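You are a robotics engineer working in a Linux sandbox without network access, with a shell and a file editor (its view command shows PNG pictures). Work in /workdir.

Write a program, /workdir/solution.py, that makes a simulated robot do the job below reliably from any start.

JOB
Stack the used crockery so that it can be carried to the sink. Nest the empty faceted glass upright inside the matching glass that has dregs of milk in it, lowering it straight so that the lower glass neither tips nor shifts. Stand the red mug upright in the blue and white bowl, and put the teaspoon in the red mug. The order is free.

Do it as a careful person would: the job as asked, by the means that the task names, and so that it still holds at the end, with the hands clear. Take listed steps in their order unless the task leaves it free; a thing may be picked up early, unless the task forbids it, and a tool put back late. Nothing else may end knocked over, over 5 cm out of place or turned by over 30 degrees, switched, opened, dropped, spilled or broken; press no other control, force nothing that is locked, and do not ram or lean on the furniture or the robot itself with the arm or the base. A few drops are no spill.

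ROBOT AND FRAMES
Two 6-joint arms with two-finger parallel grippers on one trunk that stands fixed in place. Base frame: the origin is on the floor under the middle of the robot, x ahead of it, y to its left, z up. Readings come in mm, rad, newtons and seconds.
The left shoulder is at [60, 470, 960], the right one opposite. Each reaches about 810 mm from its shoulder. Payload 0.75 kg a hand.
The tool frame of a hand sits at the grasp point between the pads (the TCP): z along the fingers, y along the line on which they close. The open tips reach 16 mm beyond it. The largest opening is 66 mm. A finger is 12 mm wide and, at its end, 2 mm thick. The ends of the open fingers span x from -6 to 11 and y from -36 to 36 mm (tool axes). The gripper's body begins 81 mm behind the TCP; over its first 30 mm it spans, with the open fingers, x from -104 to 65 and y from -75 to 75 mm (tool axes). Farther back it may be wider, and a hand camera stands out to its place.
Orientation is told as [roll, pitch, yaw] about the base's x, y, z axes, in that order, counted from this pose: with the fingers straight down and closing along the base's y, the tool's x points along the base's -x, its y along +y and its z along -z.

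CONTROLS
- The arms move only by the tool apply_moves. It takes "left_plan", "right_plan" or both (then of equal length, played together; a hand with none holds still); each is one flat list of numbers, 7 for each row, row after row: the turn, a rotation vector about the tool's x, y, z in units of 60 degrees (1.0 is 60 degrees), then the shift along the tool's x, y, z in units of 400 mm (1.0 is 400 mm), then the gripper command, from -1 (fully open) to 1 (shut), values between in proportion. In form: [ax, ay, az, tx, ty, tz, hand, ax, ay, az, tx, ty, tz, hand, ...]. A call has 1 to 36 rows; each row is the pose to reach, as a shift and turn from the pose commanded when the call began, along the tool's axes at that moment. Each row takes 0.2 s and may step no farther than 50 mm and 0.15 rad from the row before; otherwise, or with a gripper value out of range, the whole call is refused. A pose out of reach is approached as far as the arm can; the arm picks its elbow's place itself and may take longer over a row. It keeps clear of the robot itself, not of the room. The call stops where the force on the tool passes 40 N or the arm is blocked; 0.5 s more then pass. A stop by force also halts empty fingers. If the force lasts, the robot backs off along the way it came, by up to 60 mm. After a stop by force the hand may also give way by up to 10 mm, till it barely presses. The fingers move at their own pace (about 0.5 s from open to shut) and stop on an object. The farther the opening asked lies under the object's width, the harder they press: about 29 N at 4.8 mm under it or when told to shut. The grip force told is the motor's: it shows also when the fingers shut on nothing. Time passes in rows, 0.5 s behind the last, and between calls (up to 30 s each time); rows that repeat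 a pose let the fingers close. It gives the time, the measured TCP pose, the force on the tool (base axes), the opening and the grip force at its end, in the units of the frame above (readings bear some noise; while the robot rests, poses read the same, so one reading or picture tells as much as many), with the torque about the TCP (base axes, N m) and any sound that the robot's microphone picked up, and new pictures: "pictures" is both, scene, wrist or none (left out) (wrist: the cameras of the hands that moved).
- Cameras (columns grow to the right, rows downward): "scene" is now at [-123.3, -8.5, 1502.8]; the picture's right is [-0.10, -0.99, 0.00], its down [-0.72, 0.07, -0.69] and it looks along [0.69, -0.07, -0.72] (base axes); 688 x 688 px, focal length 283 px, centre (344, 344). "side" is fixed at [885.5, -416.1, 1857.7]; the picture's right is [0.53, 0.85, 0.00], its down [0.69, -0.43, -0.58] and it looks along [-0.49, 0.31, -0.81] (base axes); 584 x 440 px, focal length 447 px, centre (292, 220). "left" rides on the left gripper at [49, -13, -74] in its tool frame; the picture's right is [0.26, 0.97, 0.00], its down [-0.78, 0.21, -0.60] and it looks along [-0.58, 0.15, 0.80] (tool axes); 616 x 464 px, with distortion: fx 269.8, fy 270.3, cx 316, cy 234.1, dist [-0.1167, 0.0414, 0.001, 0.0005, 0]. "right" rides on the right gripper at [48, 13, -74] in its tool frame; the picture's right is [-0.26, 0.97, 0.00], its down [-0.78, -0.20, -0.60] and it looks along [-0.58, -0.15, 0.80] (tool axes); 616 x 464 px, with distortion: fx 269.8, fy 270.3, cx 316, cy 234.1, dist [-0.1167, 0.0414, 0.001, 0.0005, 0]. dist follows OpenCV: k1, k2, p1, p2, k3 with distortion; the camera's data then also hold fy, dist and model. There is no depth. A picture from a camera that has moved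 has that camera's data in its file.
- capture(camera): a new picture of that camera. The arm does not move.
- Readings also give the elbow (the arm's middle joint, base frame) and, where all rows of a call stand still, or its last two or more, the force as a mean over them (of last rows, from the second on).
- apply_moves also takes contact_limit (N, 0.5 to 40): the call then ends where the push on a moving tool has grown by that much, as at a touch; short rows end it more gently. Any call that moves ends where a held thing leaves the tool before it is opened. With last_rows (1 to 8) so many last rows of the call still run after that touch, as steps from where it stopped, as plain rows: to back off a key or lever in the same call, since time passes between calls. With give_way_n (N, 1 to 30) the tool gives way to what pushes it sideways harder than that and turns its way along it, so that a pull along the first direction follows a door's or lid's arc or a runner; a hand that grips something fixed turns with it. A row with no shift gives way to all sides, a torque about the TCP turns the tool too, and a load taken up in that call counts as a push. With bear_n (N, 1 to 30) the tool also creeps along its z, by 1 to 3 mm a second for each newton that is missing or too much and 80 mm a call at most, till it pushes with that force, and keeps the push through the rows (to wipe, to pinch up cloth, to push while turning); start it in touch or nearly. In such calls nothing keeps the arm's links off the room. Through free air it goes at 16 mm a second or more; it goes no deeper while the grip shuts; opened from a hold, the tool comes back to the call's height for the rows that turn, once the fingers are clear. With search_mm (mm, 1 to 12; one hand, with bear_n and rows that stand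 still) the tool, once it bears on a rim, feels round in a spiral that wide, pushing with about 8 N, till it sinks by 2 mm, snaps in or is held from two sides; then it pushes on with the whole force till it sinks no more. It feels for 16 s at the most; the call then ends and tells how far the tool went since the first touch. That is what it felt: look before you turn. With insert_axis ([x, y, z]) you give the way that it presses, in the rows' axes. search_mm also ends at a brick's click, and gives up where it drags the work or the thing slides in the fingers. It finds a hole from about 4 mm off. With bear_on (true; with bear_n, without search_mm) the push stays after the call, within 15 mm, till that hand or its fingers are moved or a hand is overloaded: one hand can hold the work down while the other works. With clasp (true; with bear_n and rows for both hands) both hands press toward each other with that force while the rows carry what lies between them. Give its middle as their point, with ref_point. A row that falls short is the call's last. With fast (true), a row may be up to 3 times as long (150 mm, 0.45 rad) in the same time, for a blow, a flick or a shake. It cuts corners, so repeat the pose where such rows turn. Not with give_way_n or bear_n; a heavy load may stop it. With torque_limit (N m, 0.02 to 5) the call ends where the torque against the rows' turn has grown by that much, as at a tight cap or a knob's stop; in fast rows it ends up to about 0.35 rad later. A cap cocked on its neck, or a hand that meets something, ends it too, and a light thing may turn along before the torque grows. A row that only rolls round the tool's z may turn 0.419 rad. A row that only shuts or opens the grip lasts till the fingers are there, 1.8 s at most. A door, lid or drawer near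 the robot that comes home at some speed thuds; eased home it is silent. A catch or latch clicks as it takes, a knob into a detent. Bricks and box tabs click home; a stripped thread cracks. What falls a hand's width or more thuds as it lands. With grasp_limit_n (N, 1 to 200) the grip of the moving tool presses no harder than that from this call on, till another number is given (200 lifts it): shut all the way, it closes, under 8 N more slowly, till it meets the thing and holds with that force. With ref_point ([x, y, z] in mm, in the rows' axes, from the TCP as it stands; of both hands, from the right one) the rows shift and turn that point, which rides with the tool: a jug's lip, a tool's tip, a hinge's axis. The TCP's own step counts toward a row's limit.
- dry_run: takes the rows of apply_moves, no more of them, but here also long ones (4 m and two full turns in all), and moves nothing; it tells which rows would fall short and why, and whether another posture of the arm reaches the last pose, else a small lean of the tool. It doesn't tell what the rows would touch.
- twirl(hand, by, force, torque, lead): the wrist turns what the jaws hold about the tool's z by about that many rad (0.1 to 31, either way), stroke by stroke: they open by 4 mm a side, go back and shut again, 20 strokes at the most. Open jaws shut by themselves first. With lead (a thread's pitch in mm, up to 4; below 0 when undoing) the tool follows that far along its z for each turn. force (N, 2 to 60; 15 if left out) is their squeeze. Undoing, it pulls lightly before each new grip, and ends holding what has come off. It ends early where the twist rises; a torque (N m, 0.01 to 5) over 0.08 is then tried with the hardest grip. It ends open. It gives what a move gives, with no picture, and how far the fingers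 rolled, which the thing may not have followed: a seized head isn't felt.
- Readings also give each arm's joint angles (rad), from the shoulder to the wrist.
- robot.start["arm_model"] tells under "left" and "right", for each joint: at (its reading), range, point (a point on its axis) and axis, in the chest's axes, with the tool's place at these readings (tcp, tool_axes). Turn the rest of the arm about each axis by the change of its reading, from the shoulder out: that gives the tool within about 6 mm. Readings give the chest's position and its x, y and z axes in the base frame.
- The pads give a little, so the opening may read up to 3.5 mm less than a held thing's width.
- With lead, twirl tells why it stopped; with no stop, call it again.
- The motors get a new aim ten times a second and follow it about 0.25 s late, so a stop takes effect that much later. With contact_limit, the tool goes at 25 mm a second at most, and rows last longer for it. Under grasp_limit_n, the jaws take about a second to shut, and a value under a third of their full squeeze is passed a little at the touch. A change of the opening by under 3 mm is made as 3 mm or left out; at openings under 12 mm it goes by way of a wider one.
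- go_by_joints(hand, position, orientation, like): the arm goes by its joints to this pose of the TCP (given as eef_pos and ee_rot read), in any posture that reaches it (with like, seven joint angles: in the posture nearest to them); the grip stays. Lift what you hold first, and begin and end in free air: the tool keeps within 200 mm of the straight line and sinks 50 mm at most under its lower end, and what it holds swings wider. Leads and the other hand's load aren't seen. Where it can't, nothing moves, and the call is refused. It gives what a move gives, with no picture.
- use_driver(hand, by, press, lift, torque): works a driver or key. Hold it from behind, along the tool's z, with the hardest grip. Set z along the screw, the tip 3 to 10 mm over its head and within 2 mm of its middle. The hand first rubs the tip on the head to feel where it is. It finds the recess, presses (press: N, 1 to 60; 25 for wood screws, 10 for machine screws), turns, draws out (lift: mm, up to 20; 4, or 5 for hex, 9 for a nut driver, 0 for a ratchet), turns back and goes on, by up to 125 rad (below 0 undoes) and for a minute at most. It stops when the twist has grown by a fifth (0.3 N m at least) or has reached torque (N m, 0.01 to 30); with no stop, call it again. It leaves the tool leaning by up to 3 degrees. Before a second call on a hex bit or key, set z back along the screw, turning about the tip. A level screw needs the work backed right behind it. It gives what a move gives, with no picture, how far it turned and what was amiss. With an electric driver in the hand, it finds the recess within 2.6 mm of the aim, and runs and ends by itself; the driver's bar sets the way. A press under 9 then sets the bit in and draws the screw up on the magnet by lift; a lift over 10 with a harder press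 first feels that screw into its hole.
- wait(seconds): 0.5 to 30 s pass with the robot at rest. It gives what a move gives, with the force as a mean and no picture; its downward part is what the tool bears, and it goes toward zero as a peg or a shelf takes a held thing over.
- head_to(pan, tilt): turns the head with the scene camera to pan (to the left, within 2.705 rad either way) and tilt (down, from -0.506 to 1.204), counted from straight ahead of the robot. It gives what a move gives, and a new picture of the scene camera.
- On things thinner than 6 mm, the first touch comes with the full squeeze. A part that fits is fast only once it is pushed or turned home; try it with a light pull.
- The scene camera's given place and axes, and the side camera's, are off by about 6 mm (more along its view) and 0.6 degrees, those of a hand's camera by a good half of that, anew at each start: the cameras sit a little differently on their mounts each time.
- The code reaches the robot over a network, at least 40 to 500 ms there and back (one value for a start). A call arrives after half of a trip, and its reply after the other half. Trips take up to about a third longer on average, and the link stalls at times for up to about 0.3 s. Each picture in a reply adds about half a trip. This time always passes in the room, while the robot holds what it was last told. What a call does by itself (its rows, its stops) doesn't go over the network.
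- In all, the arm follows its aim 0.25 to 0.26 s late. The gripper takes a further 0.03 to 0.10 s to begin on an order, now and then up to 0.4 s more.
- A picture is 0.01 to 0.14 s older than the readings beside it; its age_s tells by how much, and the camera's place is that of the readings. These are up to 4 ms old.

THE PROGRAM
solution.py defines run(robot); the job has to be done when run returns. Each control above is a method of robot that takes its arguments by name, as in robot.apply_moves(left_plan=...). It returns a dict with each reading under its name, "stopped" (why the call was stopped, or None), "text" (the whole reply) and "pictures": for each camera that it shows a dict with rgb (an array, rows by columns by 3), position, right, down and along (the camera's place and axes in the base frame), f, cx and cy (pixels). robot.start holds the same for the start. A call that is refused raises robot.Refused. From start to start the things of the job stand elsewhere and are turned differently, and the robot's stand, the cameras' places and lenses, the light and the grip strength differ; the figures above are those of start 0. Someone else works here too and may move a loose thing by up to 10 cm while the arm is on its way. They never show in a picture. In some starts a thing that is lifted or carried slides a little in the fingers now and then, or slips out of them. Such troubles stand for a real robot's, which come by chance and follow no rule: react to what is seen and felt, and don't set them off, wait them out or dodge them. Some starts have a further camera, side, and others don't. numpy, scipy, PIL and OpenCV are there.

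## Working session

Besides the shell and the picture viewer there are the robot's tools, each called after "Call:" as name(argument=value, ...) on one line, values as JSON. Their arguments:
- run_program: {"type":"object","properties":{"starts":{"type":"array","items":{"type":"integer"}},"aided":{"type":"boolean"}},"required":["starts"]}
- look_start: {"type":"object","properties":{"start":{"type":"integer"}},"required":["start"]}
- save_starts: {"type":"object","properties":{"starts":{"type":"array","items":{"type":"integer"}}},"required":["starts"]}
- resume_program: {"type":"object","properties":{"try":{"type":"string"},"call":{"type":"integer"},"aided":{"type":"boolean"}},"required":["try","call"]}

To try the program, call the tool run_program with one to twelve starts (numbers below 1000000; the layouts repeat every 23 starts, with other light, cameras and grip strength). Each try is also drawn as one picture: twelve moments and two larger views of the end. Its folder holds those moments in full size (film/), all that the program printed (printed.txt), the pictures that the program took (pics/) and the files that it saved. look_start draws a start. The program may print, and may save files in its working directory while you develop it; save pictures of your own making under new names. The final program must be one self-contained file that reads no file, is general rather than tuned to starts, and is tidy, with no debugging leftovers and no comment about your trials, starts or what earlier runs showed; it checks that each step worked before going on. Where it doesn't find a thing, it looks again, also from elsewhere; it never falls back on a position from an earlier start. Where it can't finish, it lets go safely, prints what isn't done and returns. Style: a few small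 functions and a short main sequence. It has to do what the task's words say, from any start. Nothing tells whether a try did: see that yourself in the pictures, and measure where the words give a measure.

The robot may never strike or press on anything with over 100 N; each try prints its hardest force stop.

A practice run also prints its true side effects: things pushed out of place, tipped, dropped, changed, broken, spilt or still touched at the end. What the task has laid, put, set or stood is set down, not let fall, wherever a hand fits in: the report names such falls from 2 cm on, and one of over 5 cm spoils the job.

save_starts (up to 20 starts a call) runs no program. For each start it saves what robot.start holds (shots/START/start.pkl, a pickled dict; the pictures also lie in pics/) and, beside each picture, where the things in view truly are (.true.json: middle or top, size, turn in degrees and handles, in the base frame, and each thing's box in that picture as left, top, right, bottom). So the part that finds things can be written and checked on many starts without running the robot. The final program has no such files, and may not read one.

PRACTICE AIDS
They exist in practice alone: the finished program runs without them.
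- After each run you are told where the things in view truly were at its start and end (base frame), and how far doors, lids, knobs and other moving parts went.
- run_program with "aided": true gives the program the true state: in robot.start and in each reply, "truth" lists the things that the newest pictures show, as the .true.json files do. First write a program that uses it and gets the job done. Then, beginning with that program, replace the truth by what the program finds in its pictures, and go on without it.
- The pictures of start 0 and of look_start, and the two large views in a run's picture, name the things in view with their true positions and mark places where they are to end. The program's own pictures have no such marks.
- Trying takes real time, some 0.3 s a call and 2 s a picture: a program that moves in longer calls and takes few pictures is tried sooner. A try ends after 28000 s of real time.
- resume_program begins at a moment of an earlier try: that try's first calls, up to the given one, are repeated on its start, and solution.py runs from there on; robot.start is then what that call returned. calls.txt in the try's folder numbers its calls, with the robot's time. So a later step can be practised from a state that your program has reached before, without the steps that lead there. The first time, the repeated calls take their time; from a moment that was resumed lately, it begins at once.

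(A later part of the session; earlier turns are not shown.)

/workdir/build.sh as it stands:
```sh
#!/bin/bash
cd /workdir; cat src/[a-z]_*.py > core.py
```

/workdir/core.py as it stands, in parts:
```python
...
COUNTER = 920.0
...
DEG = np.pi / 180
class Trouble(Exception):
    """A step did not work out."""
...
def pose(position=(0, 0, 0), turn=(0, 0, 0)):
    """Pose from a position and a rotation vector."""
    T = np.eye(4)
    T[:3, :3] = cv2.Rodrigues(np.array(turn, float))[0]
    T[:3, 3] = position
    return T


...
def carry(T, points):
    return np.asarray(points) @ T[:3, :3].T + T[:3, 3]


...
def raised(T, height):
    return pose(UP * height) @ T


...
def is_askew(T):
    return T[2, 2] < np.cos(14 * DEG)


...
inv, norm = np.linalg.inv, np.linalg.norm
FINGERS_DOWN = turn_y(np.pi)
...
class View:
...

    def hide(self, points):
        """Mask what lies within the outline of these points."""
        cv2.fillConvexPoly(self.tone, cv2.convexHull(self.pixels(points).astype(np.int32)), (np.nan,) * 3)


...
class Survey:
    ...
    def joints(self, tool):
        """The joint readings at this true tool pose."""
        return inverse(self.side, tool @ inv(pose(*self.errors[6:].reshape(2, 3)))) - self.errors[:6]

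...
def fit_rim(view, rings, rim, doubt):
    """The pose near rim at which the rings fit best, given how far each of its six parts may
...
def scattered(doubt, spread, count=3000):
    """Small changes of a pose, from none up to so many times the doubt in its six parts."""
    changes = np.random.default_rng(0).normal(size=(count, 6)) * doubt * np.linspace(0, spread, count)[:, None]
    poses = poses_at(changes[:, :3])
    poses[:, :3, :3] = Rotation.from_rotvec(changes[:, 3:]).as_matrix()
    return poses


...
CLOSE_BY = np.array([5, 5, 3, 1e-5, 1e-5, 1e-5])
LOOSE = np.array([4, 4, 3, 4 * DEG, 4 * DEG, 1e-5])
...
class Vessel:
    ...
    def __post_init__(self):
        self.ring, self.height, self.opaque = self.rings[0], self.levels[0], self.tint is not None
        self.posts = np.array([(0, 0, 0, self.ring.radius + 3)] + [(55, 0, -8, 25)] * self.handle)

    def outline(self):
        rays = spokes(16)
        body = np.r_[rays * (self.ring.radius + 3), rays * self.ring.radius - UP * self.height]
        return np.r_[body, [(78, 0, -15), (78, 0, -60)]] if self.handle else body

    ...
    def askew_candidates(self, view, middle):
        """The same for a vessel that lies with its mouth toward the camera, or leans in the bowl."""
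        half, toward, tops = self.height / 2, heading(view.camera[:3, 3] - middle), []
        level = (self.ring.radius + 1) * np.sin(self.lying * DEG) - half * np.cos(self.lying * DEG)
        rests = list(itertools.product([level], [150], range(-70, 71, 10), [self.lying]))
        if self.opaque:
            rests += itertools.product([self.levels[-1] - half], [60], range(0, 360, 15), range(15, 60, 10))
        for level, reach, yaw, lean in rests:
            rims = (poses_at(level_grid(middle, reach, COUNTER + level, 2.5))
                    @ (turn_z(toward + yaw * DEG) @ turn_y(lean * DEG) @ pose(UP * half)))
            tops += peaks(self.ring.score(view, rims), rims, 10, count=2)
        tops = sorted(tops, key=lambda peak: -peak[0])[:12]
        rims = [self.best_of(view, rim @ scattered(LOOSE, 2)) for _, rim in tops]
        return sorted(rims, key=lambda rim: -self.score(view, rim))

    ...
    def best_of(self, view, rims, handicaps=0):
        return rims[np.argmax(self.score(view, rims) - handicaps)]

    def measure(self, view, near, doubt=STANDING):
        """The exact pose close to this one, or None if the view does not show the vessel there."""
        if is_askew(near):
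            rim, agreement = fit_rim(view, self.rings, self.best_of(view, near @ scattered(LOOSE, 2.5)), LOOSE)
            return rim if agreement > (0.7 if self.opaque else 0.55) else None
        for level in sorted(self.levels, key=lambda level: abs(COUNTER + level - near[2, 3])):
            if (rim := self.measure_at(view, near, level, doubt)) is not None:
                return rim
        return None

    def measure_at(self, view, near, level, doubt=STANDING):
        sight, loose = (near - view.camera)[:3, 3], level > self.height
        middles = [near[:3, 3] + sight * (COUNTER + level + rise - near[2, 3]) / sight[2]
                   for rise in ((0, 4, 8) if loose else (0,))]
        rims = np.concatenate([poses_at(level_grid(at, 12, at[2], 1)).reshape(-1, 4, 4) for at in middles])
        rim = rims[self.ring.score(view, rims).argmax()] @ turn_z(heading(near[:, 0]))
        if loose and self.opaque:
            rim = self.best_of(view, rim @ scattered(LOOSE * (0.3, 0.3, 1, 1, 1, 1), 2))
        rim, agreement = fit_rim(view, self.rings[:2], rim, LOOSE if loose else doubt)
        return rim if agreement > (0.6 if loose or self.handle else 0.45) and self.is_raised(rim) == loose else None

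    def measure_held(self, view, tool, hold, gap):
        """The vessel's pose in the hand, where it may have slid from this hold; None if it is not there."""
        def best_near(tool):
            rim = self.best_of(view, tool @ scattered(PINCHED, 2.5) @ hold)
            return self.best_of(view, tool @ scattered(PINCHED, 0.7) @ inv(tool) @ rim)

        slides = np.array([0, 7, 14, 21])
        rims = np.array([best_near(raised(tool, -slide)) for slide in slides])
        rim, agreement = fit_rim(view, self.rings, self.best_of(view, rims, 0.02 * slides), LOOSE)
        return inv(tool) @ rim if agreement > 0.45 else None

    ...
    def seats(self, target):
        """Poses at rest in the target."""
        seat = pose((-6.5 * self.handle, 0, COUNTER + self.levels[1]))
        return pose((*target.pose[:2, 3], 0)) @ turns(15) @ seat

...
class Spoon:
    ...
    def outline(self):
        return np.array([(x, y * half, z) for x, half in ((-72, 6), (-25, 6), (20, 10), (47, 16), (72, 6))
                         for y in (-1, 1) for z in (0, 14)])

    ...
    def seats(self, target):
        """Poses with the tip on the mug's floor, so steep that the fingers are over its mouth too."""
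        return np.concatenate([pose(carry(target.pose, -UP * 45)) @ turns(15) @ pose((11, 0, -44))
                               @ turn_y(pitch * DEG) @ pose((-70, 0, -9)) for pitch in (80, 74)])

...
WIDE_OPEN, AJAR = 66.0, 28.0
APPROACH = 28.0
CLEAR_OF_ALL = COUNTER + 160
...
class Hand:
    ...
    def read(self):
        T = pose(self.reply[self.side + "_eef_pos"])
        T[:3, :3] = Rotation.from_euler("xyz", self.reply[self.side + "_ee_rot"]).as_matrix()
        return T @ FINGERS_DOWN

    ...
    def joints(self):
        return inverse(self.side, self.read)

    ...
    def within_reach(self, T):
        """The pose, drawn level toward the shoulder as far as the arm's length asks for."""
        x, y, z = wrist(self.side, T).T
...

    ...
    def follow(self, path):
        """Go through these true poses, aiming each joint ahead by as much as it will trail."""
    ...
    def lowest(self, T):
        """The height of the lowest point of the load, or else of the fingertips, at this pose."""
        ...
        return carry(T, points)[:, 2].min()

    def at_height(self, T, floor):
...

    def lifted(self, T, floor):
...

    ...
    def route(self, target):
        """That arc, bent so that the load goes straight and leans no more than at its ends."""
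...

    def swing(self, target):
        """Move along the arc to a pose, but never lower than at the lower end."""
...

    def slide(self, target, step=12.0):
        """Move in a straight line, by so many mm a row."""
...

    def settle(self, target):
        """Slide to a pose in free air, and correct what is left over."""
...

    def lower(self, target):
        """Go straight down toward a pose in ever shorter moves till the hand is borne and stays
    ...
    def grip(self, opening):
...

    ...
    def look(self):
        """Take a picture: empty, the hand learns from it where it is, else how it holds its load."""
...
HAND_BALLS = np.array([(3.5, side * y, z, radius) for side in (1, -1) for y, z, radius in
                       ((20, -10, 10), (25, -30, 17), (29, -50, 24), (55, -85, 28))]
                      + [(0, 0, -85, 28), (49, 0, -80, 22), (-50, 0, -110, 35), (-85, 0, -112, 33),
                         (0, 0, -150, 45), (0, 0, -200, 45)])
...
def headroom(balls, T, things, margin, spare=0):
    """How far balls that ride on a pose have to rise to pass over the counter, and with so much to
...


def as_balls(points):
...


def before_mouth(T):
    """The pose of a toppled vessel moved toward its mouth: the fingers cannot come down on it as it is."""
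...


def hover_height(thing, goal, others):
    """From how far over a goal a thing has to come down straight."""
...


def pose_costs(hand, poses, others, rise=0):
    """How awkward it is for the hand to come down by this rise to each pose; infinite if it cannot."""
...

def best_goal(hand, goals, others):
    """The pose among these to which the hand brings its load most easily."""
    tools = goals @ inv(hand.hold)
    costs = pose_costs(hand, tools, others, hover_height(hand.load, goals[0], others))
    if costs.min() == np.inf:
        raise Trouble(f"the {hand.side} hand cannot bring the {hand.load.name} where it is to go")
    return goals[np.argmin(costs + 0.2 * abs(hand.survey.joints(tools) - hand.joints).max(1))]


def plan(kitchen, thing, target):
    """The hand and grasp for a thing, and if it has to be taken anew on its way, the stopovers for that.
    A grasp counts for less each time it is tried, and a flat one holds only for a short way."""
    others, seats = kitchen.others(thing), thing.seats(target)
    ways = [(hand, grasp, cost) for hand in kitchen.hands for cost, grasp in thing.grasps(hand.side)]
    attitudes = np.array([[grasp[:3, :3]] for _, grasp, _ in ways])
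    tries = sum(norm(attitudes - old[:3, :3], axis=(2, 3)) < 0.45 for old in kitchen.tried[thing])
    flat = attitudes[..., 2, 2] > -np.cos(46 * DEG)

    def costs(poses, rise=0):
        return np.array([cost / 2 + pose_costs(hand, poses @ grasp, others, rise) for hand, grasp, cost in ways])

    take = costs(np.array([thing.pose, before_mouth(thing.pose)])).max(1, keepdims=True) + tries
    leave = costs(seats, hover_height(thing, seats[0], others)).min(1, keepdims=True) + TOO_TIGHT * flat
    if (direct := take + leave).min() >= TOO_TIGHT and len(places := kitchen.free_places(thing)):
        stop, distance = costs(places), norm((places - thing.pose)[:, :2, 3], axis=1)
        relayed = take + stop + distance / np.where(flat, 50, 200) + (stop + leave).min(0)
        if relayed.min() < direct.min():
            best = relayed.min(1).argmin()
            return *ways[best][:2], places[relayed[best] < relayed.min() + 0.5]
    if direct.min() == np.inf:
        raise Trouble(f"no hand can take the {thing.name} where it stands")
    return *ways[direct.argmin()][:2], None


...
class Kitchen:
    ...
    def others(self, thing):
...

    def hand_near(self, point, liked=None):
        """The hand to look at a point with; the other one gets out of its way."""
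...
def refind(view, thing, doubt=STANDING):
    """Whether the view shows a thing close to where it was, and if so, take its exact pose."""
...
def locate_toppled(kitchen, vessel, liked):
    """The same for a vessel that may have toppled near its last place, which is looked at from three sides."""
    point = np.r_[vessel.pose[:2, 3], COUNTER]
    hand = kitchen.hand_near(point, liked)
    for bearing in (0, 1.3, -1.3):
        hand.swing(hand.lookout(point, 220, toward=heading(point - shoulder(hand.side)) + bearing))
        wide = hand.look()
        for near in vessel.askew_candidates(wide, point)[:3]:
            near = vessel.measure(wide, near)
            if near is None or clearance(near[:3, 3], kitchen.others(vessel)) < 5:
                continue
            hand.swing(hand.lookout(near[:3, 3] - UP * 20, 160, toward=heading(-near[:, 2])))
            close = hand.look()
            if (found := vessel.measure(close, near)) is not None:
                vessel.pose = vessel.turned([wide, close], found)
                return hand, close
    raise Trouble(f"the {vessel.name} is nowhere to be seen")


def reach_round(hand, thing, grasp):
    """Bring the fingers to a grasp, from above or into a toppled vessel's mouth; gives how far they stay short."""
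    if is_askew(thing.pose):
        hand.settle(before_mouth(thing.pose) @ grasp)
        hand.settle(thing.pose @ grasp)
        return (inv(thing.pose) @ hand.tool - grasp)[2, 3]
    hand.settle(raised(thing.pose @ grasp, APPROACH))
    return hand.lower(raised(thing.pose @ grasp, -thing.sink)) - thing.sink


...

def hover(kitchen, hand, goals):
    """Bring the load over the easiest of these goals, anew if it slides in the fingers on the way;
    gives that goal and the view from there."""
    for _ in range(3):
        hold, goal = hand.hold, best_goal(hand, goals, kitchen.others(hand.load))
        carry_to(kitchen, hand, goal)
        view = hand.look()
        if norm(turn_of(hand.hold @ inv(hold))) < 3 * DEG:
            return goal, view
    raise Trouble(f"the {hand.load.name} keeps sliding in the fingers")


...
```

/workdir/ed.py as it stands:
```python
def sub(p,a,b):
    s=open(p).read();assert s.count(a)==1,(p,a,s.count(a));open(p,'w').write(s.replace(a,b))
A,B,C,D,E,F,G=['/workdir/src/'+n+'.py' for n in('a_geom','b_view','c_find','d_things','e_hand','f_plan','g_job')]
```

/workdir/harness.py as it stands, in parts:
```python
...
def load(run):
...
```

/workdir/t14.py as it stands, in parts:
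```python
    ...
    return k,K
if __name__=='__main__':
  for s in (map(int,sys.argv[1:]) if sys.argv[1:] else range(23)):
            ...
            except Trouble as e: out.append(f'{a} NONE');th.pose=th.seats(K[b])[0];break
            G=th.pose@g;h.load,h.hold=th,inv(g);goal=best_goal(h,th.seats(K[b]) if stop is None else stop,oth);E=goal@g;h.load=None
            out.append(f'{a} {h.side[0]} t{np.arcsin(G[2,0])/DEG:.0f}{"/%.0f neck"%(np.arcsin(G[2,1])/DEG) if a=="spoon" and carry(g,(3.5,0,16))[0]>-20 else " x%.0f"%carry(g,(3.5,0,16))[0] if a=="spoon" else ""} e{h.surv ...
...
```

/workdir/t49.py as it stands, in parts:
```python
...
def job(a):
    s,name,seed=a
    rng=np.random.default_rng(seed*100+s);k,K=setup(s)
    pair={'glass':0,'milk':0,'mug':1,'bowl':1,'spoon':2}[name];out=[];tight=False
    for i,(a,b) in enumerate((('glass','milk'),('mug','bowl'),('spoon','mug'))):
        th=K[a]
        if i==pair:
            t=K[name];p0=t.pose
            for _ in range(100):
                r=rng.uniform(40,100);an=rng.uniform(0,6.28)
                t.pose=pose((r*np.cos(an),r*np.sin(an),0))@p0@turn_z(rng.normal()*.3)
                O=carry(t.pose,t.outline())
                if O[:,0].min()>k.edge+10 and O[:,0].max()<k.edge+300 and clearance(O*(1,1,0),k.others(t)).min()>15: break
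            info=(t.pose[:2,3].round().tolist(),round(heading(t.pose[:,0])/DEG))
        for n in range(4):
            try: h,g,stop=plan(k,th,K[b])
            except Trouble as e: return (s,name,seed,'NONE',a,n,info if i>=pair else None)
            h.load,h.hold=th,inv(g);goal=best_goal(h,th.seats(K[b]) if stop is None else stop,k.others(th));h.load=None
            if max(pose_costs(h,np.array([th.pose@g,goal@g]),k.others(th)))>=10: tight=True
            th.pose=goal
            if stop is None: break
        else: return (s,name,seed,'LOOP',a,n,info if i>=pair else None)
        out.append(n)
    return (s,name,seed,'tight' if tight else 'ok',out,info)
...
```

Call:
run_program(starts=[1,9,12,5], aided=true)

```text
start 1: the program ran to its end; ended at 1123 s after 420 calls; force stops 0; side effects: bistro glass tipped; bistro glass was dropped, not set down; picture: runs/020_start1/film.png
truly, at the start (base frame, mm): faceted glass middle [385.0, -42.0, 965.0], turned 0.0 degrees; faceted glass middle [464.0, -300.0, 965.0], turned -175.0 degrees; mug middle [415.0, 207.0, 967.0], turned -90.0 degrees; cereal bowl middle [304.0, 398.0, 954.0], turned 148.0 degrees; teaspoon middle [267.0, 196.0, 927.0], turned -129.0 degrees; hob screw middle [536.0, -500.0, 923.0], turned -87.0 degrees; hob screw middle [540.0, -410.0, 928.0], turned -90.0 degrees; hob screw middle [562.0, -468.0, 923.0], turned 47.0 degrees; insulating tape middle [550.0, -630.0, 929.0], turned -90.0 degrees; spanner middle [525.0, 160.0, 924.0], turned -107.0 degrees; blanking cap middle [570.0, -280.0, 944.0], turned -90.0 degrees; gas union middle [570.0, -280.0, 935.0], turned -90.0 degrees; spanner middle [545.0, 315.0, 923.0], turned -42.0 degrees; tool drawer middle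 [465.0, -431.0, 774.0], slid to 0.0 (shut 0.0, open 420.0); hob screw middle [654.0, -430.0, 932.0], turned -90.0 degrees; screw dish middle [670.0, -430.0, 933.0], turned -90.0 degrees
truly, at the end (base frame, mm): faceted glass middle [321.0, -137.0, 957.0], turned 27.0 degrees; faceted glass middle [464.0, -300.0, 965.0], turned -175.0 degrees; mug middle [299.0, 387.0, 981.0], turned -118.0 degrees; cereal bowl middle [304.0, 398.0, 954.0], turned 148.0 degrees; teaspoon middle [267.0, 196.0, 927.0], turned -129.0 degrees; black probe middle [495.0, 528.0, 926.0], turned -90.0 degrees; red probe middle [520.0, 528.0, 926.0], turned -90.0 degrees; spanner middle [545.0, 315.0, 923.0], turned -42.0 degrees; hob screw middle [536.0, -500.0, 923.0], turned -87.0 degrees; hob screw middle [540.0, -410.0, 928.0], turned -90.0 degrees; plug fuse middle [569.0, 505.0, 923.0], turned -82.0 degrees; hob screw middle [562.0, -468.0, 923.0], turned 47.0 degrees; insulating tape middle [550.0, -630.0, 929.0], turned -90.0 degrees; spanner middle [525.0, 160.0, 924.0], turned -107.0 degrees; plug fuse middle [614.0, 530.0, 923.0], turned -82.0 degrees; blanking cap middle [570.0, -280.0, 944.0], turned -90.0 degrees
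truly, parts that move: tool drawer slides from 0 (shut) to 420 (open) mm: 0 at the start, 0 to 0 on the way, 0 at the end; multimeter dial turns from -90 (shut) to 90 (open) degrees: 0 at the start, 0 to 0 on the way, 0 at the end
c116 Trouble: the empty glass is no longer where it was.
c185 Trouble: the empty glass is not between the fingers.
c241 Trouble: the empty glass is nowhere to be seen.
c241 NOT DONE empty glass
c339 Trouble: the red mug is no longer where it was.

start 9: the program ran to its end; ended at 871 s after 295 calls; force stops 0; side effects: mug tipped; picture: runs/020_start9/film.png
truly, at the start (base frame, mm): faceted glass middle [372.0, -105.0, 965.0], turned 6.0 degrees; faceted glass middle [521.0, -297.0, 965.0], turned -107.0 degrees; mug middle [490.0, 38.0, 967.0], turned 33.0 degrees; cereal bowl middle [398.0, 284.0, 954.0], turned 83.0 degrees; teaspoon middle [368.0, 77.0, 927.0], turned -91.0 degrees; black probe middle [595.0, 478.0, 926.0], turned -90.0 degrees; red probe middle [620.0, 478.0, 926.0], turned -90.0 degrees; hob screw middle [640.0, -460.0, 928.0], turned -90.0 degrees; hob screw middle [636.0, -550.0, 923.0], turned -87.0 degrees; hob screw middle [662.0, -518.0, 923.0], turned 47.0 degrees; plug fuse middle [669.0, 455.0, 923.0], turned -82.0 degrees; black test lead middle [634.0, 635.0, 923.0]; red test lead middle [658.0, 595.0, 923.0]; blanking cap middle [670.0, -330.0, 944.0], turned -90.0 degrees
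truly, at the end (base frame, mm): faceted glass middle [521.0, -297.0, 999.0], turned -41.0 degrees; faceted glass middle [521.0, -297.0, 965.0], turned -107.0 degrees; mug middle [475.0, 91.0, 951.0], turned 38.0 degrees; cereal bowl middle [398.0, 284.0, 954.0], turned 83.0 degrees; teaspoon middle [368.0, 77.0, 927.0], turned -91.0 degrees; spanner middle [645.0, 265.0, 923.0], turned -42.0 degrees; spanner middle [625.0, 110.0, 924.0], turned -107.0 degrees; black probe middle [595.0, 478.0, 926.0], turned -90.0 degrees; red probe middle [620.0, 478.0, 926.0], turned -90.0 degrees; sponge middle [760.0, 170.0, 936.0]; red test lead middle [658.0, 595.0, 923.0]; pliers middle [671.0, -102.0, 928.0], turned -81.0 degrees; black test lead middle [634.0, 635.0, 923.0]; hob screw middle [640.0, -460.0, 928.0], turned -90.0 degrees; hob screw middle [636.0, -550.0, 923.0], turned -87.0 degrees; wire brush middle [748.0, -30.0, 940.0], turned -79.0 degrees
truly, parts that move: tool drawer slides from 0 (shut) to 420 (open) mm: 0 at the start, 0 to 0 on the way, 0 at the end
c31 Trouble: the empty glass is no longer where it was.
c191 Trouble: the red mug is nowhere to be seen.
c244 Trouble: the red mug is nowhere to be seen.
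c295 Trouble: the red mug is nowhere to be seen.
c295 NOT DONE red mug

start 12: the program ran to its end; ended at 631 s after 276 calls; force stops 0; side effects: none; picture: runs/020_start12/film.png
truly, at the start (base frame, mm): faceted glass middle [362.0, -86.0, 965.0], turned -98.0 degrees; faceted glass middle [560.0, -287.0, 965.0], turned 111.0 degrees; mug middle [519.0, 68.0, 967.0], turned -87.0 degrees; cereal bowl middle [443.0, 338.0, 954.0], turned 159.0 degrees; teaspoon middle [375.0, 121.0, 927.0], turned -87.0 degrees; hob screw middle [636.0, -500.0, 923.0], turned -87.0 degrees; hob screw middle [640.0, -410.0, 928.0], turned -90.0 degrees; hob screw middle [662.0, -468.0, 923.0], turned 47.0 degrees; insulating tape middle [650.0, -630.0, 929.0], turned -90.0 degrees
truly, at the end (base frame, mm): faceted glass middle [558.0, -287.0, 998.0], turned -35.0 degrees; faceted glass middle [559.0, -287.0, 965.0], turned 111.0 degrees; mug middle [446.0, 326.0, 981.0], turned -75.0 degrees; cereal bowl middle [443.0, 338.0, 954.0], turned 159.0 degrees; teaspoon middle [375.0, 121.0, 927.0], turned -87.0 degrees; spanner middle [645.0, 315.0, 923.0], turned -42.0 degrees; black probe middle [595.0, 528.0, 926.0], turned -90.0 degrees; spanner middle [625.0, 160.0, 924.0], turned -107.0 degrees; red probe middle [620.0, 528.0, 926.0], turned -90.0 degrees; sponge middle [760.0, 220.0, 936.0]; hob screw middle [636.0, -500.0, 923.0], turned -87.0 degrees; igniter battery middle [768.0, 520.0, 927.0], turned -82.0 degrees; hob screw middle [640.0, -410.0, 928.0], turned -90.0 degrees; red test lead middle [658.0, 645.0, 923.0]; hob screw middle [662.0, -468.0, 923.0], turned 47.0 degrees
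truly, parts that move: tool drawer slides from 0 (shut) to 420 (open) mm: 0 at the start, 0 to 0 on the way, 0 at the end; multimeter dial turns from -90 (shut) to 90 (open) degrees: 0 at the start, 0 to 0 on the way, 0 at the end

start 5: the program ran to its end; ended at 1130 s after 451 calls; force stops 2, the hardest at 47 N; side effects: mug tipped; cereal bowl was pushed out of place; mug is still touched; picture: runs/020_start5/film.png
truly, at the start (base frame, mm): faceted glass middle [475.0, -188.0, 965.0], turned 166.0 degrees; faceted glass middle [446.0, -304.0, 965.0], turned 71.0 degrees; mug middle [538.0, 89.0, 967.0], turned -84.0 degrees; cereal bowl middle [467.0, 345.0, 954.0], turned 121.0 degrees; teaspoon middle [409.0, 88.0, 927.0], turned -105.0 degrees; black probe middle [645.0, 478.0, 926.0], turned -90.0 degrees; red probe middle [670.0, 478.0, 926.0], turned -90.0 degrees
truly, at the end (base frame, mm): faceted glass middle [447.0, -304.0, 997.0], turned 116.0 degrees; faceted glass middle [447.0, -304.0, 965.0], turned 71.0 degrees; mug middle [335.0, 246.0, 964.0], turned 140.0 degrees; cereal bowl middle [511.0, 391.0, 954.0], turned 155.0 degrees; teaspoon middle [409.0, 88.0, 927.0], turned -105.0 degrees; spanner middle [675.0, 110.0, 924.0], turned -107.0 degrees; spanner middle [695.0, 265.0, 923.0], turned -42.0 degrees; black probe middle [645.0, 478.0, 926.0], turned -90.0 degrees; red probe middle [670.0, 478.0, 926.0], turned -90.0 degrees
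truly, parts that move: tool drawer slides from 0 (shut) to 420 (open) mm: 0 at the start, 0 to 0 on the way, 0 at the end; multimeter dial turns from -90 (shut) to 90 (open) degrees: 0 at the start, 0 to 0 on the way, 0 at the end
c118 Trouble: the empty glass is no longer where it was.
c310 Trouble: the red mug is no longer where it was.
c358 Trouble: the red mug is no longer where it was.
c429 Trouble: the red mug does not come to rest where it should.
c429 NOT DONE red mug
c440 Trouble: the red mug does not come to rest where it should.
c448 Trouble: the left arm stopped in row 13 (left hand): the force on the tool passed its limit at 40 N (the readings are from after the stop); the commanded pose is now the measured one.
c451 Trouble: the red mug is not between the fingers.
```

```bash
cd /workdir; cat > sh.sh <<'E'
#!/bin/bash
# sh.sh RUN pattern : condensed log
sed -n "/$2/,\$p" /workdir/runs/$1/log.txt | grep -E "LAID|PLAN|Trouble|HELD|tilt [1-9][0-9]\.[0-9] d|STOP|settle|lower|carried|IS_IN.*True|^ v.*None.*err \[ *-?[0-9.]+ +-?[0-9.]+ +-[34][0-9]" | sed 's/  */ /g' | cut -c1-${4:-170} | head -${3:-50}
E
chmod +x sh.sh; ./sh.sh 020_start5 "LAID red" 60; echo; ./sh.sh 020_start1 "LAID empty" 32; echo; ./sh.sh 020_start9 "LAID red" 10
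```

```text
LAID red mug [510.9 205.8 959.6] mouth 168
 v95 c306 red mug: a=0.98 [508.6 204.8 960.4] yaw 166 tilt 88.9 d [-0.6 0.1 0. ] | err [-44.1 14.3 -38.1] true yaw 77.0 tilt 89
 v96 c308 red mug: a=0.96 [508.7 204.3 960. ] yaw 166 tilt 88.4 d [ 0.1 -0.4 -0.3] | err [-44. 13.9 -38.5] true yaw 77.0 tilt 89
PLAN t716 red mug left tilt 20 [-0.8 0.3 2. 1.9 0.8 -1.4] [-0. 0.1 -0.1 0. -0.6 1.9] [-0.9 0.3 1.1] 95
 v97 c310 red mug: a=0.60 None | err [-44. 13.9 -38.5] true yaw 77.0 tilt 89
Trouble: the red mug is no longer where it was.
 v100 c317 red mug: a=0.31 None | err [-25.5 12.9 -38.5] true yaw 77.0 tilt 89
 v100 c317 red mug: a=0.30 None | err [ 46.5 -86.1 -38.5] true yaw 77.0 tilt 89
 v100 c317 red mug: a=0.25 None | err [ 63. 65.4 -38.5] true yaw 77.0 tilt 89
 v116 c354 red mug: a=0.99 [511.8 203. 957.1] yaw 170 tilt 85.7 d [-2.9 1.3 2.2] | err [-41. 12.5 -41.4] true yaw 77.0 tilt 89
 v117 c356 red mug: a=1.00 [510.8 203.6 957.9] yaw 170 tilt 86.5 d [-1. 0.6 0.8] | err [-42. 13.1 -40.6] true yaw 77.0 tilt 89
PLAN t855 red mug left tilt 10 [-0.8 0.3 2. 2.2 0.9 -1.2] [-0. 0.1 -0.1 0. -0.6 1.9] [-0.8 0.3 1.1] 131
 v118 c358 red mug: a=0.26 None | err [-42. 13.1 -40.6] true yaw 77.0 tilt 89
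Trouble: the red mug is no longer where it was.
 v121 c365 red mug: a=0.38 None | err [-25. 12.1 -40.6] true yaw 77.0 tilt 89
 v121 c365 red mug: a=0.30 None | err [ 63.5 67.6 -40.6] true yaw 77.0 tilt 89
 v121 c365 red mug: a=0.18 None | err [ 72.5 -10.4 -40.6] true yaw 77.0 tilt 89
 v137 c402 red mug: a=0.94 [509.7 204.1 958.8] yaw 170 tilt 86.9 d [ 0.7 -0.3 -0.4] | err [-43. 13.7 -39.7] true yaw 77.0 tilt 89
 v138 c404 red mug: a=0.97 [509.4 204.4 959.4] yaw 171 tilt 87.7 d [-0.3 0.2 0.6] | err [-43.3 13.9 -39.1] true yaw 77.0 tilt 89
PLAN t1001 red mug left tilt 10 [-0.7 0.3 2.1 2.7 0.7 2.4] [-0. 0.1 -0.1 0. -0.6 1.9] [-0.8 0.3 1.1] 167
 v139 c407 red mug: a=0.88 [509.6 204.1 958.9] yaw 79 tilt 87.5 d [ 0.1 -0.3 -0.5] | err [-43.2 13.6 -39.6] true yaw 77.0 tilt 89
 v140 c409 red mug: a=0.96 [510.8 204. 957.8] yaw 79 tilt 88.9 d [ 1.3 -0.1 -1.1] | err [-41.9 13.5 -40.7] true yaw 77.0 tilt 89
 v141 c416 HELD red mug: a=1.00 [509.6 203. 964.7] yaw 80 tilt 86.7 hold [ 6.8 37. -10.9] chg [ 1.1 -1.3 -1.1 -1.3 0.4 -0.4] | err [-41.8 13.6 -37.8] true yaw 79.0 tilt 8
 carried c418 t1033 lowest 86 off [ 49.2 -187.3] [-0.7 0.2 1.6 1.3 0.7 3.1]
 v142 c419 HELD red mug: a=1.00 [ 527. 181.1 1091.8] yaw 129 tilt 70.1 hold [ 6.5 36.6 -10.7] chg [-0.2 -0.4 0.2 -0. 1.3 0.4] | err [-47.5 3.5 -17.7] true yaw 131.0 tilt 
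 settle c426 off [ 118.4 -139.2 76.4 71. -18.8 -99.4]
 lower c429 left 195.3 gap 5.1 off [-20.7 -17.3] 183:120.8/-1 .. 181:166.7/-2 222:195.3/-22
Trouble: the red mug does not come to rest where it should.
 carried c431 t1067 lowest 147 off [-45.9 66.4] [-0.9 0.2 1.4 1.3 1.6 3.1]
 settle c436 off [-26.7 78.9 64.4 -30.5 6.9 54.4]
 lower c440 left 55.2 gap 4.9 off [-157.7 -6.3] 102:134.1/-4 .. -130:54.8/-2 -136:54.1/-1 -131:55.2/-4
Trouble: the red mug does not come to rest where it should.
 carried c442 t1094 lowest 119 off [-223.2 13.5] [-1.1 0.1 1.3 0.4 2.2 1.8]
 settle c446 off [-86.5 84.8 41.9 -37.1 8.2 37.4]
 STOP 448 stopped in row 13 (left hand): the force on the tool passed its limit at 40 N (the readings are from after the stop); the commanded pose is now the measured one
Trouble: the left arm stopped in row 13 (left hand): the force on the tool passed its limit at 40 N (the readings are from after the stop); the commanded pose is now the 
 carried c449 t1123 lowest 40 off [-109.9 59.9] [-0.9 -0.2 2.2 1.6 0.8 3.1]
 STOP 451 stopped in row 12 (left hand): the force on the tool passed its limit at 47 N (the readings are from after the stop); the commanded pose is now the measured one
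Trouble: the red mug is not between the fingers.

LAID empty glass [ 387.5 -204.1 960.8] mouth -106
 v35 c112 empty glass: a=0.68 [ 410.7 -212.4 958. ] yaw -93 tilt 79.7 d [-1.9 -0.6 1.3] | err [ 5.7 -43.4 -44. ] true yaw -7.0 tilt 78
 v36 c114 empty glass: a=0.64 [ 405.5 -211.2 959.1] yaw -92 tilt 80.9 d [-5.2 1.3 1.1] | err [ 0.5 -42.2 -42.9] true yaw -7.0 tilt 78
PLAN t282 empty glass right tilt 40 [ 0.5 -0.1 2.3 1.2 0.5 -2.4] [-0.4 0.1 0.2 0.7 -0.7 -0.1] [-0.8 0.4 0.9] 68
 v37 c116 empty glass: a=0.54 None | err [ 0.5 -42.2 -42.9] true yaw -7.0 tilt 78
Trouble: the empty glass is no longer where it was.
 v40 c126 empty glass: a=0.27 None | err [ 20.5 -71.7 -42.9] true yaw -7.0 tilt 78
 v40 c126 empty glass: a=0.20 None | err [-77. -56.7 -42.9] true yaw -7.0 tilt 78
 v57 c167 empty glass: a=0.74 [ 404.4 -214.6 964.8] yaw -89 tilt 78.8 d [-1. -1.4 1.9] | err [ -0.6 -45.6 -37.2] true yaw -7.0 tilt 78
 v58 c169 empty glass: a=0.91 [ 404.3 -214.3 965. ] yaw -89 tilt 78.3 d [-0.1 0.3 0.2] | err [ -0.7 -45.3 -37. ] true yaw -7.0 tilt 78
PLAN t444 empty glass right tilt 30 [0.4 0.1 2.5 2.4 1.1 1.6] [-0.5 -0. 0.4 0.7 -0.7 -0.1] [-0.8 0.5 0.8] 117
 v59 c172 empty glass: a=0.68 [ 404.9 -216.3 967.5] yaw -89 tilt 78.2 d [ 0.6 -2. 2.6] | err [ -0.1 -47.3 -34.5] true yaw -7.0 tilt 78
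 v60 c174 empty glass: a=0.80 [ 401.9 -220.3 971.1] yaw -86 tilt 85.1 d [-3. -4. 3.6] | err [ -3.1 -51.3 -30.9] true yaw -7.0 tilt 78
 settle c178 off [ 6.6 -5.2 6.3 1.1 -1.4 -2.5]
 settle c181 off [ 1.6 -0. 1.9 0.4 -0.3 -0.2]
 v61 c184 HELD empty glass: a=0.82 [ 410.7 -212.1 982.5] yaw -89 tilt 71.7 hold [ 9. 38.9 10.6] chg [ 1. -1.5 12.9 -8.9 -9.1 -6.5] | err [ 3.7 -42.1 -31.5] true yaw -3.0 
 STOP 185 stopped in row 15 (right hand): the held thing left the tool; the commanded pose is now the measured one
Trouble: the empty glass is not between the fingers.
 v80 c235 empty glass: a=0.40 None | err [-37. -82.4 -43.1] true yaw 27.0 tilt 78
 v80 c235 empty glass: a=0.37 None | err [-48.9 -83.9 -47.1] true yaw 27.0 tilt 78
 v80 c235 empty glass: a=0.36 None | err [-15.7 -0.5 -49.3] true yaw -175.0 tilt 0
 v81 c238 empty glass: a=0.50 None | err [ 14.9 -23.9 -40.5] true yaw 27.0 tilt 78
 v81 c238 empty glass: a=0.46 None | err [ 22.4 -18.7 -41.6] true yaw 27.0 tilt 78
 v81 c238 empty glass: a=0.45 None | err [ 21.2 -17.6 -43.2] true yaw 27.0 tilt 78
 v82 c241 empty glass: a=0.53 None | err [ -0.5 -5.8 -40.4] true yaw 27.0 tilt 78
 v82 c241 empty glass: a=0.48 None | err [ 11.5 -5.4 -43.4] true yaw 27.0 tilt 78
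 v82 c241 empty glass: a=0.50 None | err [ -7.1 -11.6 -45.2] true yaw 27.0 tilt 78
Trouble: the empty glass is nowhere to be seen.
 lower c270 left 1.2 gap 28.1 off [ 0.8 -0.9] 17:21.6/7 .. 6:10.6/6 3:6.5/7 -0:3.4/7 -3:2.3/8 -6:1.5/10 -2:1.2/2
 v91 c273 HELD red mug: a=1.00 [ 410.3 227.4 1020. ] yaw -92 tilt 3.8 hold [ 5.2 -35.2 -5.7] chg [-4.2 3.1 -1.2 -0.2 3.7 -1. ] | err [-0.4 2.4 -1.5] true yaw -89.0 tilt 4
 v92 c275 HELD red mug: a=1.00 [ 388.2 235.2 1001.3] yaw 92 tilt 88.5 hold [ 4.8 -35.3 -5.2] chg [-0.4 -0.1 0.5 0.7 1.2 0.1] | err [-46.8 3.2 -37.2] true yaw 90.0 tilt 90
 lower c285 left 14.6 gap 6.3 off [ 0.9 -0.1] 26:28.4/9 .. 20:24.2/10 14:18.2/10 10:15.1/12 7:14.8/14 4:14.7/18 10:14.6/9

LAID red mug [499.9 43.9 959.6] mouth -59
 v52 c183 red mug: a=0.28 None | err [-158.1 -31.9 -38.4] true yaw 38.0 tilt 89
 v52 c183 red mug: a=0.50 None | err [-19.8 31.1 -38.2] true yaw 38.0 tilt 89
 v52 c183 red mug: a=0.24 None | err [-154.2 -49.6 -48.2] true yaw 38.0 tilt 89
 v53 c186 red mug: a=0.72 [271.2 100.4 957.1] yaw 164 tilt 88.7 d [-0.3 -0. -0. ] | err [-188.8 21.1 -41.4] true yaw 38.0 tilt 89
 v54 c188 red mug: a=0.25 None | err [-188.8 21.1 -41.4] true yaw 38.0 tilt 89
 v53 c188 red mug: a=0.69 None | err [-190.1 18.3 -42.2] true yaw 38.0 tilt 89
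 v55 c191 red mug: a=0.62 None | err [-49.4 133. -33.4] true yaw 38.0 tilt 89
 v55 c191 red mug: a=0.61 None | err [-47.2 137. -37.6] true yaw 38.0 tilt 89
Trouble: the red mug is nowhere to be seen.
```

```bash
cd /workdir; cat > p7.py <<'E'
from ed import *
s=open(G).read();i=s.index('def reach_round(');j=s.index('def hover(')
s=s[:i]+'''def come_down_on(hand, thing, grasp):
    """Bring the fingers down round a thing while watching it; gives how far they stay short of the grasp."""
    for move, height in ((hand.swing, 95), (hand.slide, 50)):
        move(hand.within_reach(raised(thing.pose @ grasp, height)))
        if not refind(hand.look(), thing, CLOSE_BY):
            raise Trouble(f"the {thing.name} is no longer where it was")
    hand.grip(AJAR)
    hand.settle(raised(thing.pose @ grasp, APPROACH))
    return hand.lower(raised(thing.pose @ grasp, -thing.sink)) - thing.sink


def reach_into(hand, vessel, grasp):
    """The same for a toppled vessel, to whose rim the fingers come from before its mouth."""
    before = before_mouth(vessel.pose) @ grasp
    hand.swing(hand.lifted(before, CLEAR_OF_ALL))
    hand.grip(AJAR)
    hand.settle(before)
    hand.settle(vessel.pose @ grasp)
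    return (inv(vessel.pose) @ hand.tool - grasp)[2, 3]


def pick_up(hand, thing, grasp):
    """Take a thing, and see that it comes along."""
    short = (reach_into if is_askew(thing.pose) else come_down_on)(hand, thing, grasp)
    if short > 8:
        raise Trouble(f"the fingers do not get round the {thing.name}")
    hand.grip(0)
    hand.load, hand.hold = thing, inv(raised(grasp, short))
    hand.slide(raised(hand.tool, 15), 3)
    hand.look()


def carry_to(kitchen, hand, goal):
    hand.follow(way_to(hand, goal, kitchen.others(hand.load))[1:])


'''+s[j:]
open(G,'w').write(s)
s=open(F).read();i=s.index('def best_goal(');j=s.index('def plan(')
s=s[:i]+'''def way_to(hand, goal, others):
    """The tool poses that bring the load over a goal: low over the counter till something stands near
    its way, and from there so high that it passes even if it slides down in the fingers."""
    balls = np.r_[HAND_BALLS, as_balls(carry(hand.hold, hand.load.outline()))]
    path, floor = [hand.tool], hand.lowest(hand.tool)
    for T in hand.route(goal @ inv(hand.hold)):
        margin = min(12 + 0.3 * norm(((T - path[0]) @ hand.hold)[:2, 3]), 50)
        needed = 22 + hand.lowest(T) + headroom(balls, T, others, margin, spare=20)
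        while floor < needed - 2:
            floor = min(floor + 25, needed)
            path.append(hand.at_height(path[-1], floor))
        path.append(hand.at_height(T, floor))
    return np.array(path)


def best_goal(hand, goals, others):
    """The pose among these to which the hand brings its load most easily, with no joint turning over."""
    tools = goals @ inv(hand.hold)
    costs = pose_costs(hand, tools, others, hover_height(hand.load, goals[0], others))
    costs += 0.2 * abs(hand.survey.joints(tools) - hand.joints).max(1)
    for goal in goals[np.argsort(costs)[:np.isfinite(costs).sum()]]:
        if abs(np.diff(hand.survey.joints(way_to(hand, goal, others)), axis=0)).max() < 1.5:
            return goal
    raise Trouble(f"the {hand.side} hand cannot bring the {hand.load.name} where it is to go")


'''+s[j:]
open(F,'w').write(s)
sub(G,'''    hand = kitchen.hand_near(point, liked)
    for bearing in (0, 1.3, -1.3):
''','''    for liked, bearing in itertools.product(sorted(kitchen.hands, key=lambda hand: hand is not liked), (0, 1.3, -1.3)):
        hand = kitchen.hand_near(point, liked)
''')
sub(D,'''        if is_askew(near):
            rim, agreement = fit_rim(view, self.rings, self.best_of(view, near @ scattered(LOOSE, 2.5)), LOOSE)
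            return rim if agreement > (0.7 if self.opaque else 0.55) else None
''','''        if is_askew(near):
            return self.measure_askew(view, near)
''')
sub(D,'''    def measure_held(self, view, tool, hold, gap):
        """The vessel's pose''','''    def measure_askew(self, view, near):
        rim, agreement = fit_rim(view, self.rings, self.best_of(view, near @ scattered(LOOSE, 2.5)), LOOSE)
        if rim[2, 2] < np.cos(68 * DEG):
            rim[:3, 3] = view.behind(rim[:3, 3], COUNTER + self.lying_level)
        return rim if agreement > (0.7 if self.opaque else 0.55) else None

    def measure_held(self, view, tool, hold, gap):
        """The vessel's pose''')
sub(D,'''        sight, loose = (near - view.camera)[:3, 3], level > self.height
        middles = [near[:3, 3] + sight * (COUNTER + level + rise - near[2, 3]) / sight[2]
                   for rise in ((0, 4, 8) if loose else (0,))]
''','''        loose = level > self.height
        middles = [view.behind(near[:3, 3], COUNTER + level + rise) for rise in ((0, 4, 8) if loose else (0,))]
''')
sub(B,'''    def hide(self, points):''','''    def behind(self, point, height):
        """Where the line of sight through a point has this height."""
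        sight = point - self.camera[:3, 3]
        return point + sight * (height - point[2]) / sight[2]

    def hide(self, points):''')
sub(D,'''        self.posts = np''','''        self.lying_level = (self.ring.radius + 1) * np.sin(self.lying * DEG)
        self.posts = np''')
sub(D,'''        level = (self.ring.radius + 1) * np.sin(self.lying * DEG) - half * np.cos(self.lying * DEG)
''','''        level = self.lying_level - half * np.cos(self.lying * DEG)
''')
sub('t14.py',"if __name__","""def put_at(h,T):
    T=T@FINGERS_DOWN;h.reply={**h.reply,h.side+'_eef_pos':T[:3,3],h.side+'_ee_rot':Rotation.from_matrix(T[:3,:3]).as_euler('xyz')}
if __name__""")
sub('t14.py',"G=th.pose@g;","G=th.pose@g;put_at(h,raised(G,15));")
sub('t49.py',"h.load,h.hold=th,inv(g);goal=best_goal(h,th.seats(K[b]) if stop is None else stop,k.others(th));h.load=None","""h.load,h.hold=th,inv(g);put_at(h,raised(th.pose@g,15))
            try: goal=best_goal(h,th.seats(K[b]) if stop is None else stop,k.others(th));h.load=None
            except Trouble: return (s,name,seed,'NOWAY',a,n,info if i>=pair else None)""")
E
python p7.py; ./build.sh; python t14.py 0 7 15 16 17 20 22 2>&1 | cut -c1-300; python t49.py 3 spoon mug glass
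```

```text
0 387 glass r t20 e1.1>1.2 c0.7>0.0 | mug r t40 e1.0>1.0 c1.4>0.8 RELAY[517.   0.] | mug l t40 e1.0>1.7 c0.8>0.0 | spoon r t-40 x-30 e1.2>0.9 c0.3>2.2 RELAY[517.   0.] | spoon l t-40 x-30 e0.9>1.4 c2.2>0.2 4.6
7 387 glass r t10 e1.1>1.4 c0.7>0.0 | mug l t50 e1.0>1.4 c0.8>0.0 RELAY[477.  80.] | mug l t20 e1.1>1.3 c0.7>0.0 | spoon r t25 x-30 e1.4>1.2 c0.0>0.2 RELAY[437. -80.] | spoon l t-40 x-30 e1.0>1.3 c0.9>0.2 4.4
15 387 glass r t30 e1.5>1.1 c0.0>0.3 | mug l t50 e1.0>1.1 c1.1>0.7 RELAY[557.  40.] | mug l t40 e1.0>1.8 c0.7>0.0 | spoon l t5/15 neck e1.0>1.0 c0.8>1.6 RELAY[517. 120.] | spoon l t-35 x-30 e1.5>1.7 c0.1>0.3 4.7
16 336 glass r t20 e1.4>0.9 c0.0>0.7 | mug l t10 e1.1>1.4 c0.7>0.0 | spoon l t-5/0 neck e1.3>1.0 c0.1>0.7 RELAY[386.  80.] | spoon l t-20 x-30 e1.6>1.4 c0.0>0.9 2.6
17 330 glass r t30 e1.0>1.5 c0.7>0.0 | mug l t20 e1.0>1.6 c1.3>0.0 | spoon r t-30 x-30 e1.1>0.9 c0.7>0.8 RELAY[460.   0.] | spoon l t-35 x-30 e1.1>1.8 c0.8>0.3 2.6
20 276 glass r t-0 e1.7>1.2 c0.0>0.0 | mug l t10 e1.1>1.5 c0.7>0.0 | spoon r t-40 x-30 e1.5>1.3 c0.2>0.2 RELAY[406.   0.] | spoon l t-40 x-30 e1.3>1.7 c0.2>0.2 2.5
22 264 glass r t-0 e1.8>1.6 c0.0>0.0 | mug r t20 e1.2>1.1 c0.7>0.7 RELAY[434. -40.] | mug l t40 e1.1>1.6 c0.7>0.0 | spoon r t-10 x-30 e1.7>1.0 c0.0>1.9 2.9
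spoon fail 0 of 69 relays [ 0.  17.4 34.8]
mug fail 1 of 69 relays [ 0.  20.6 25. ]
    (7, 'mug', 1, 'NONE', 'mug', 0, ([626.0, -12.0], 64))
glass fail 0 of 69 relays [ 0.  17.4 26.1]
197.85640573501587
```

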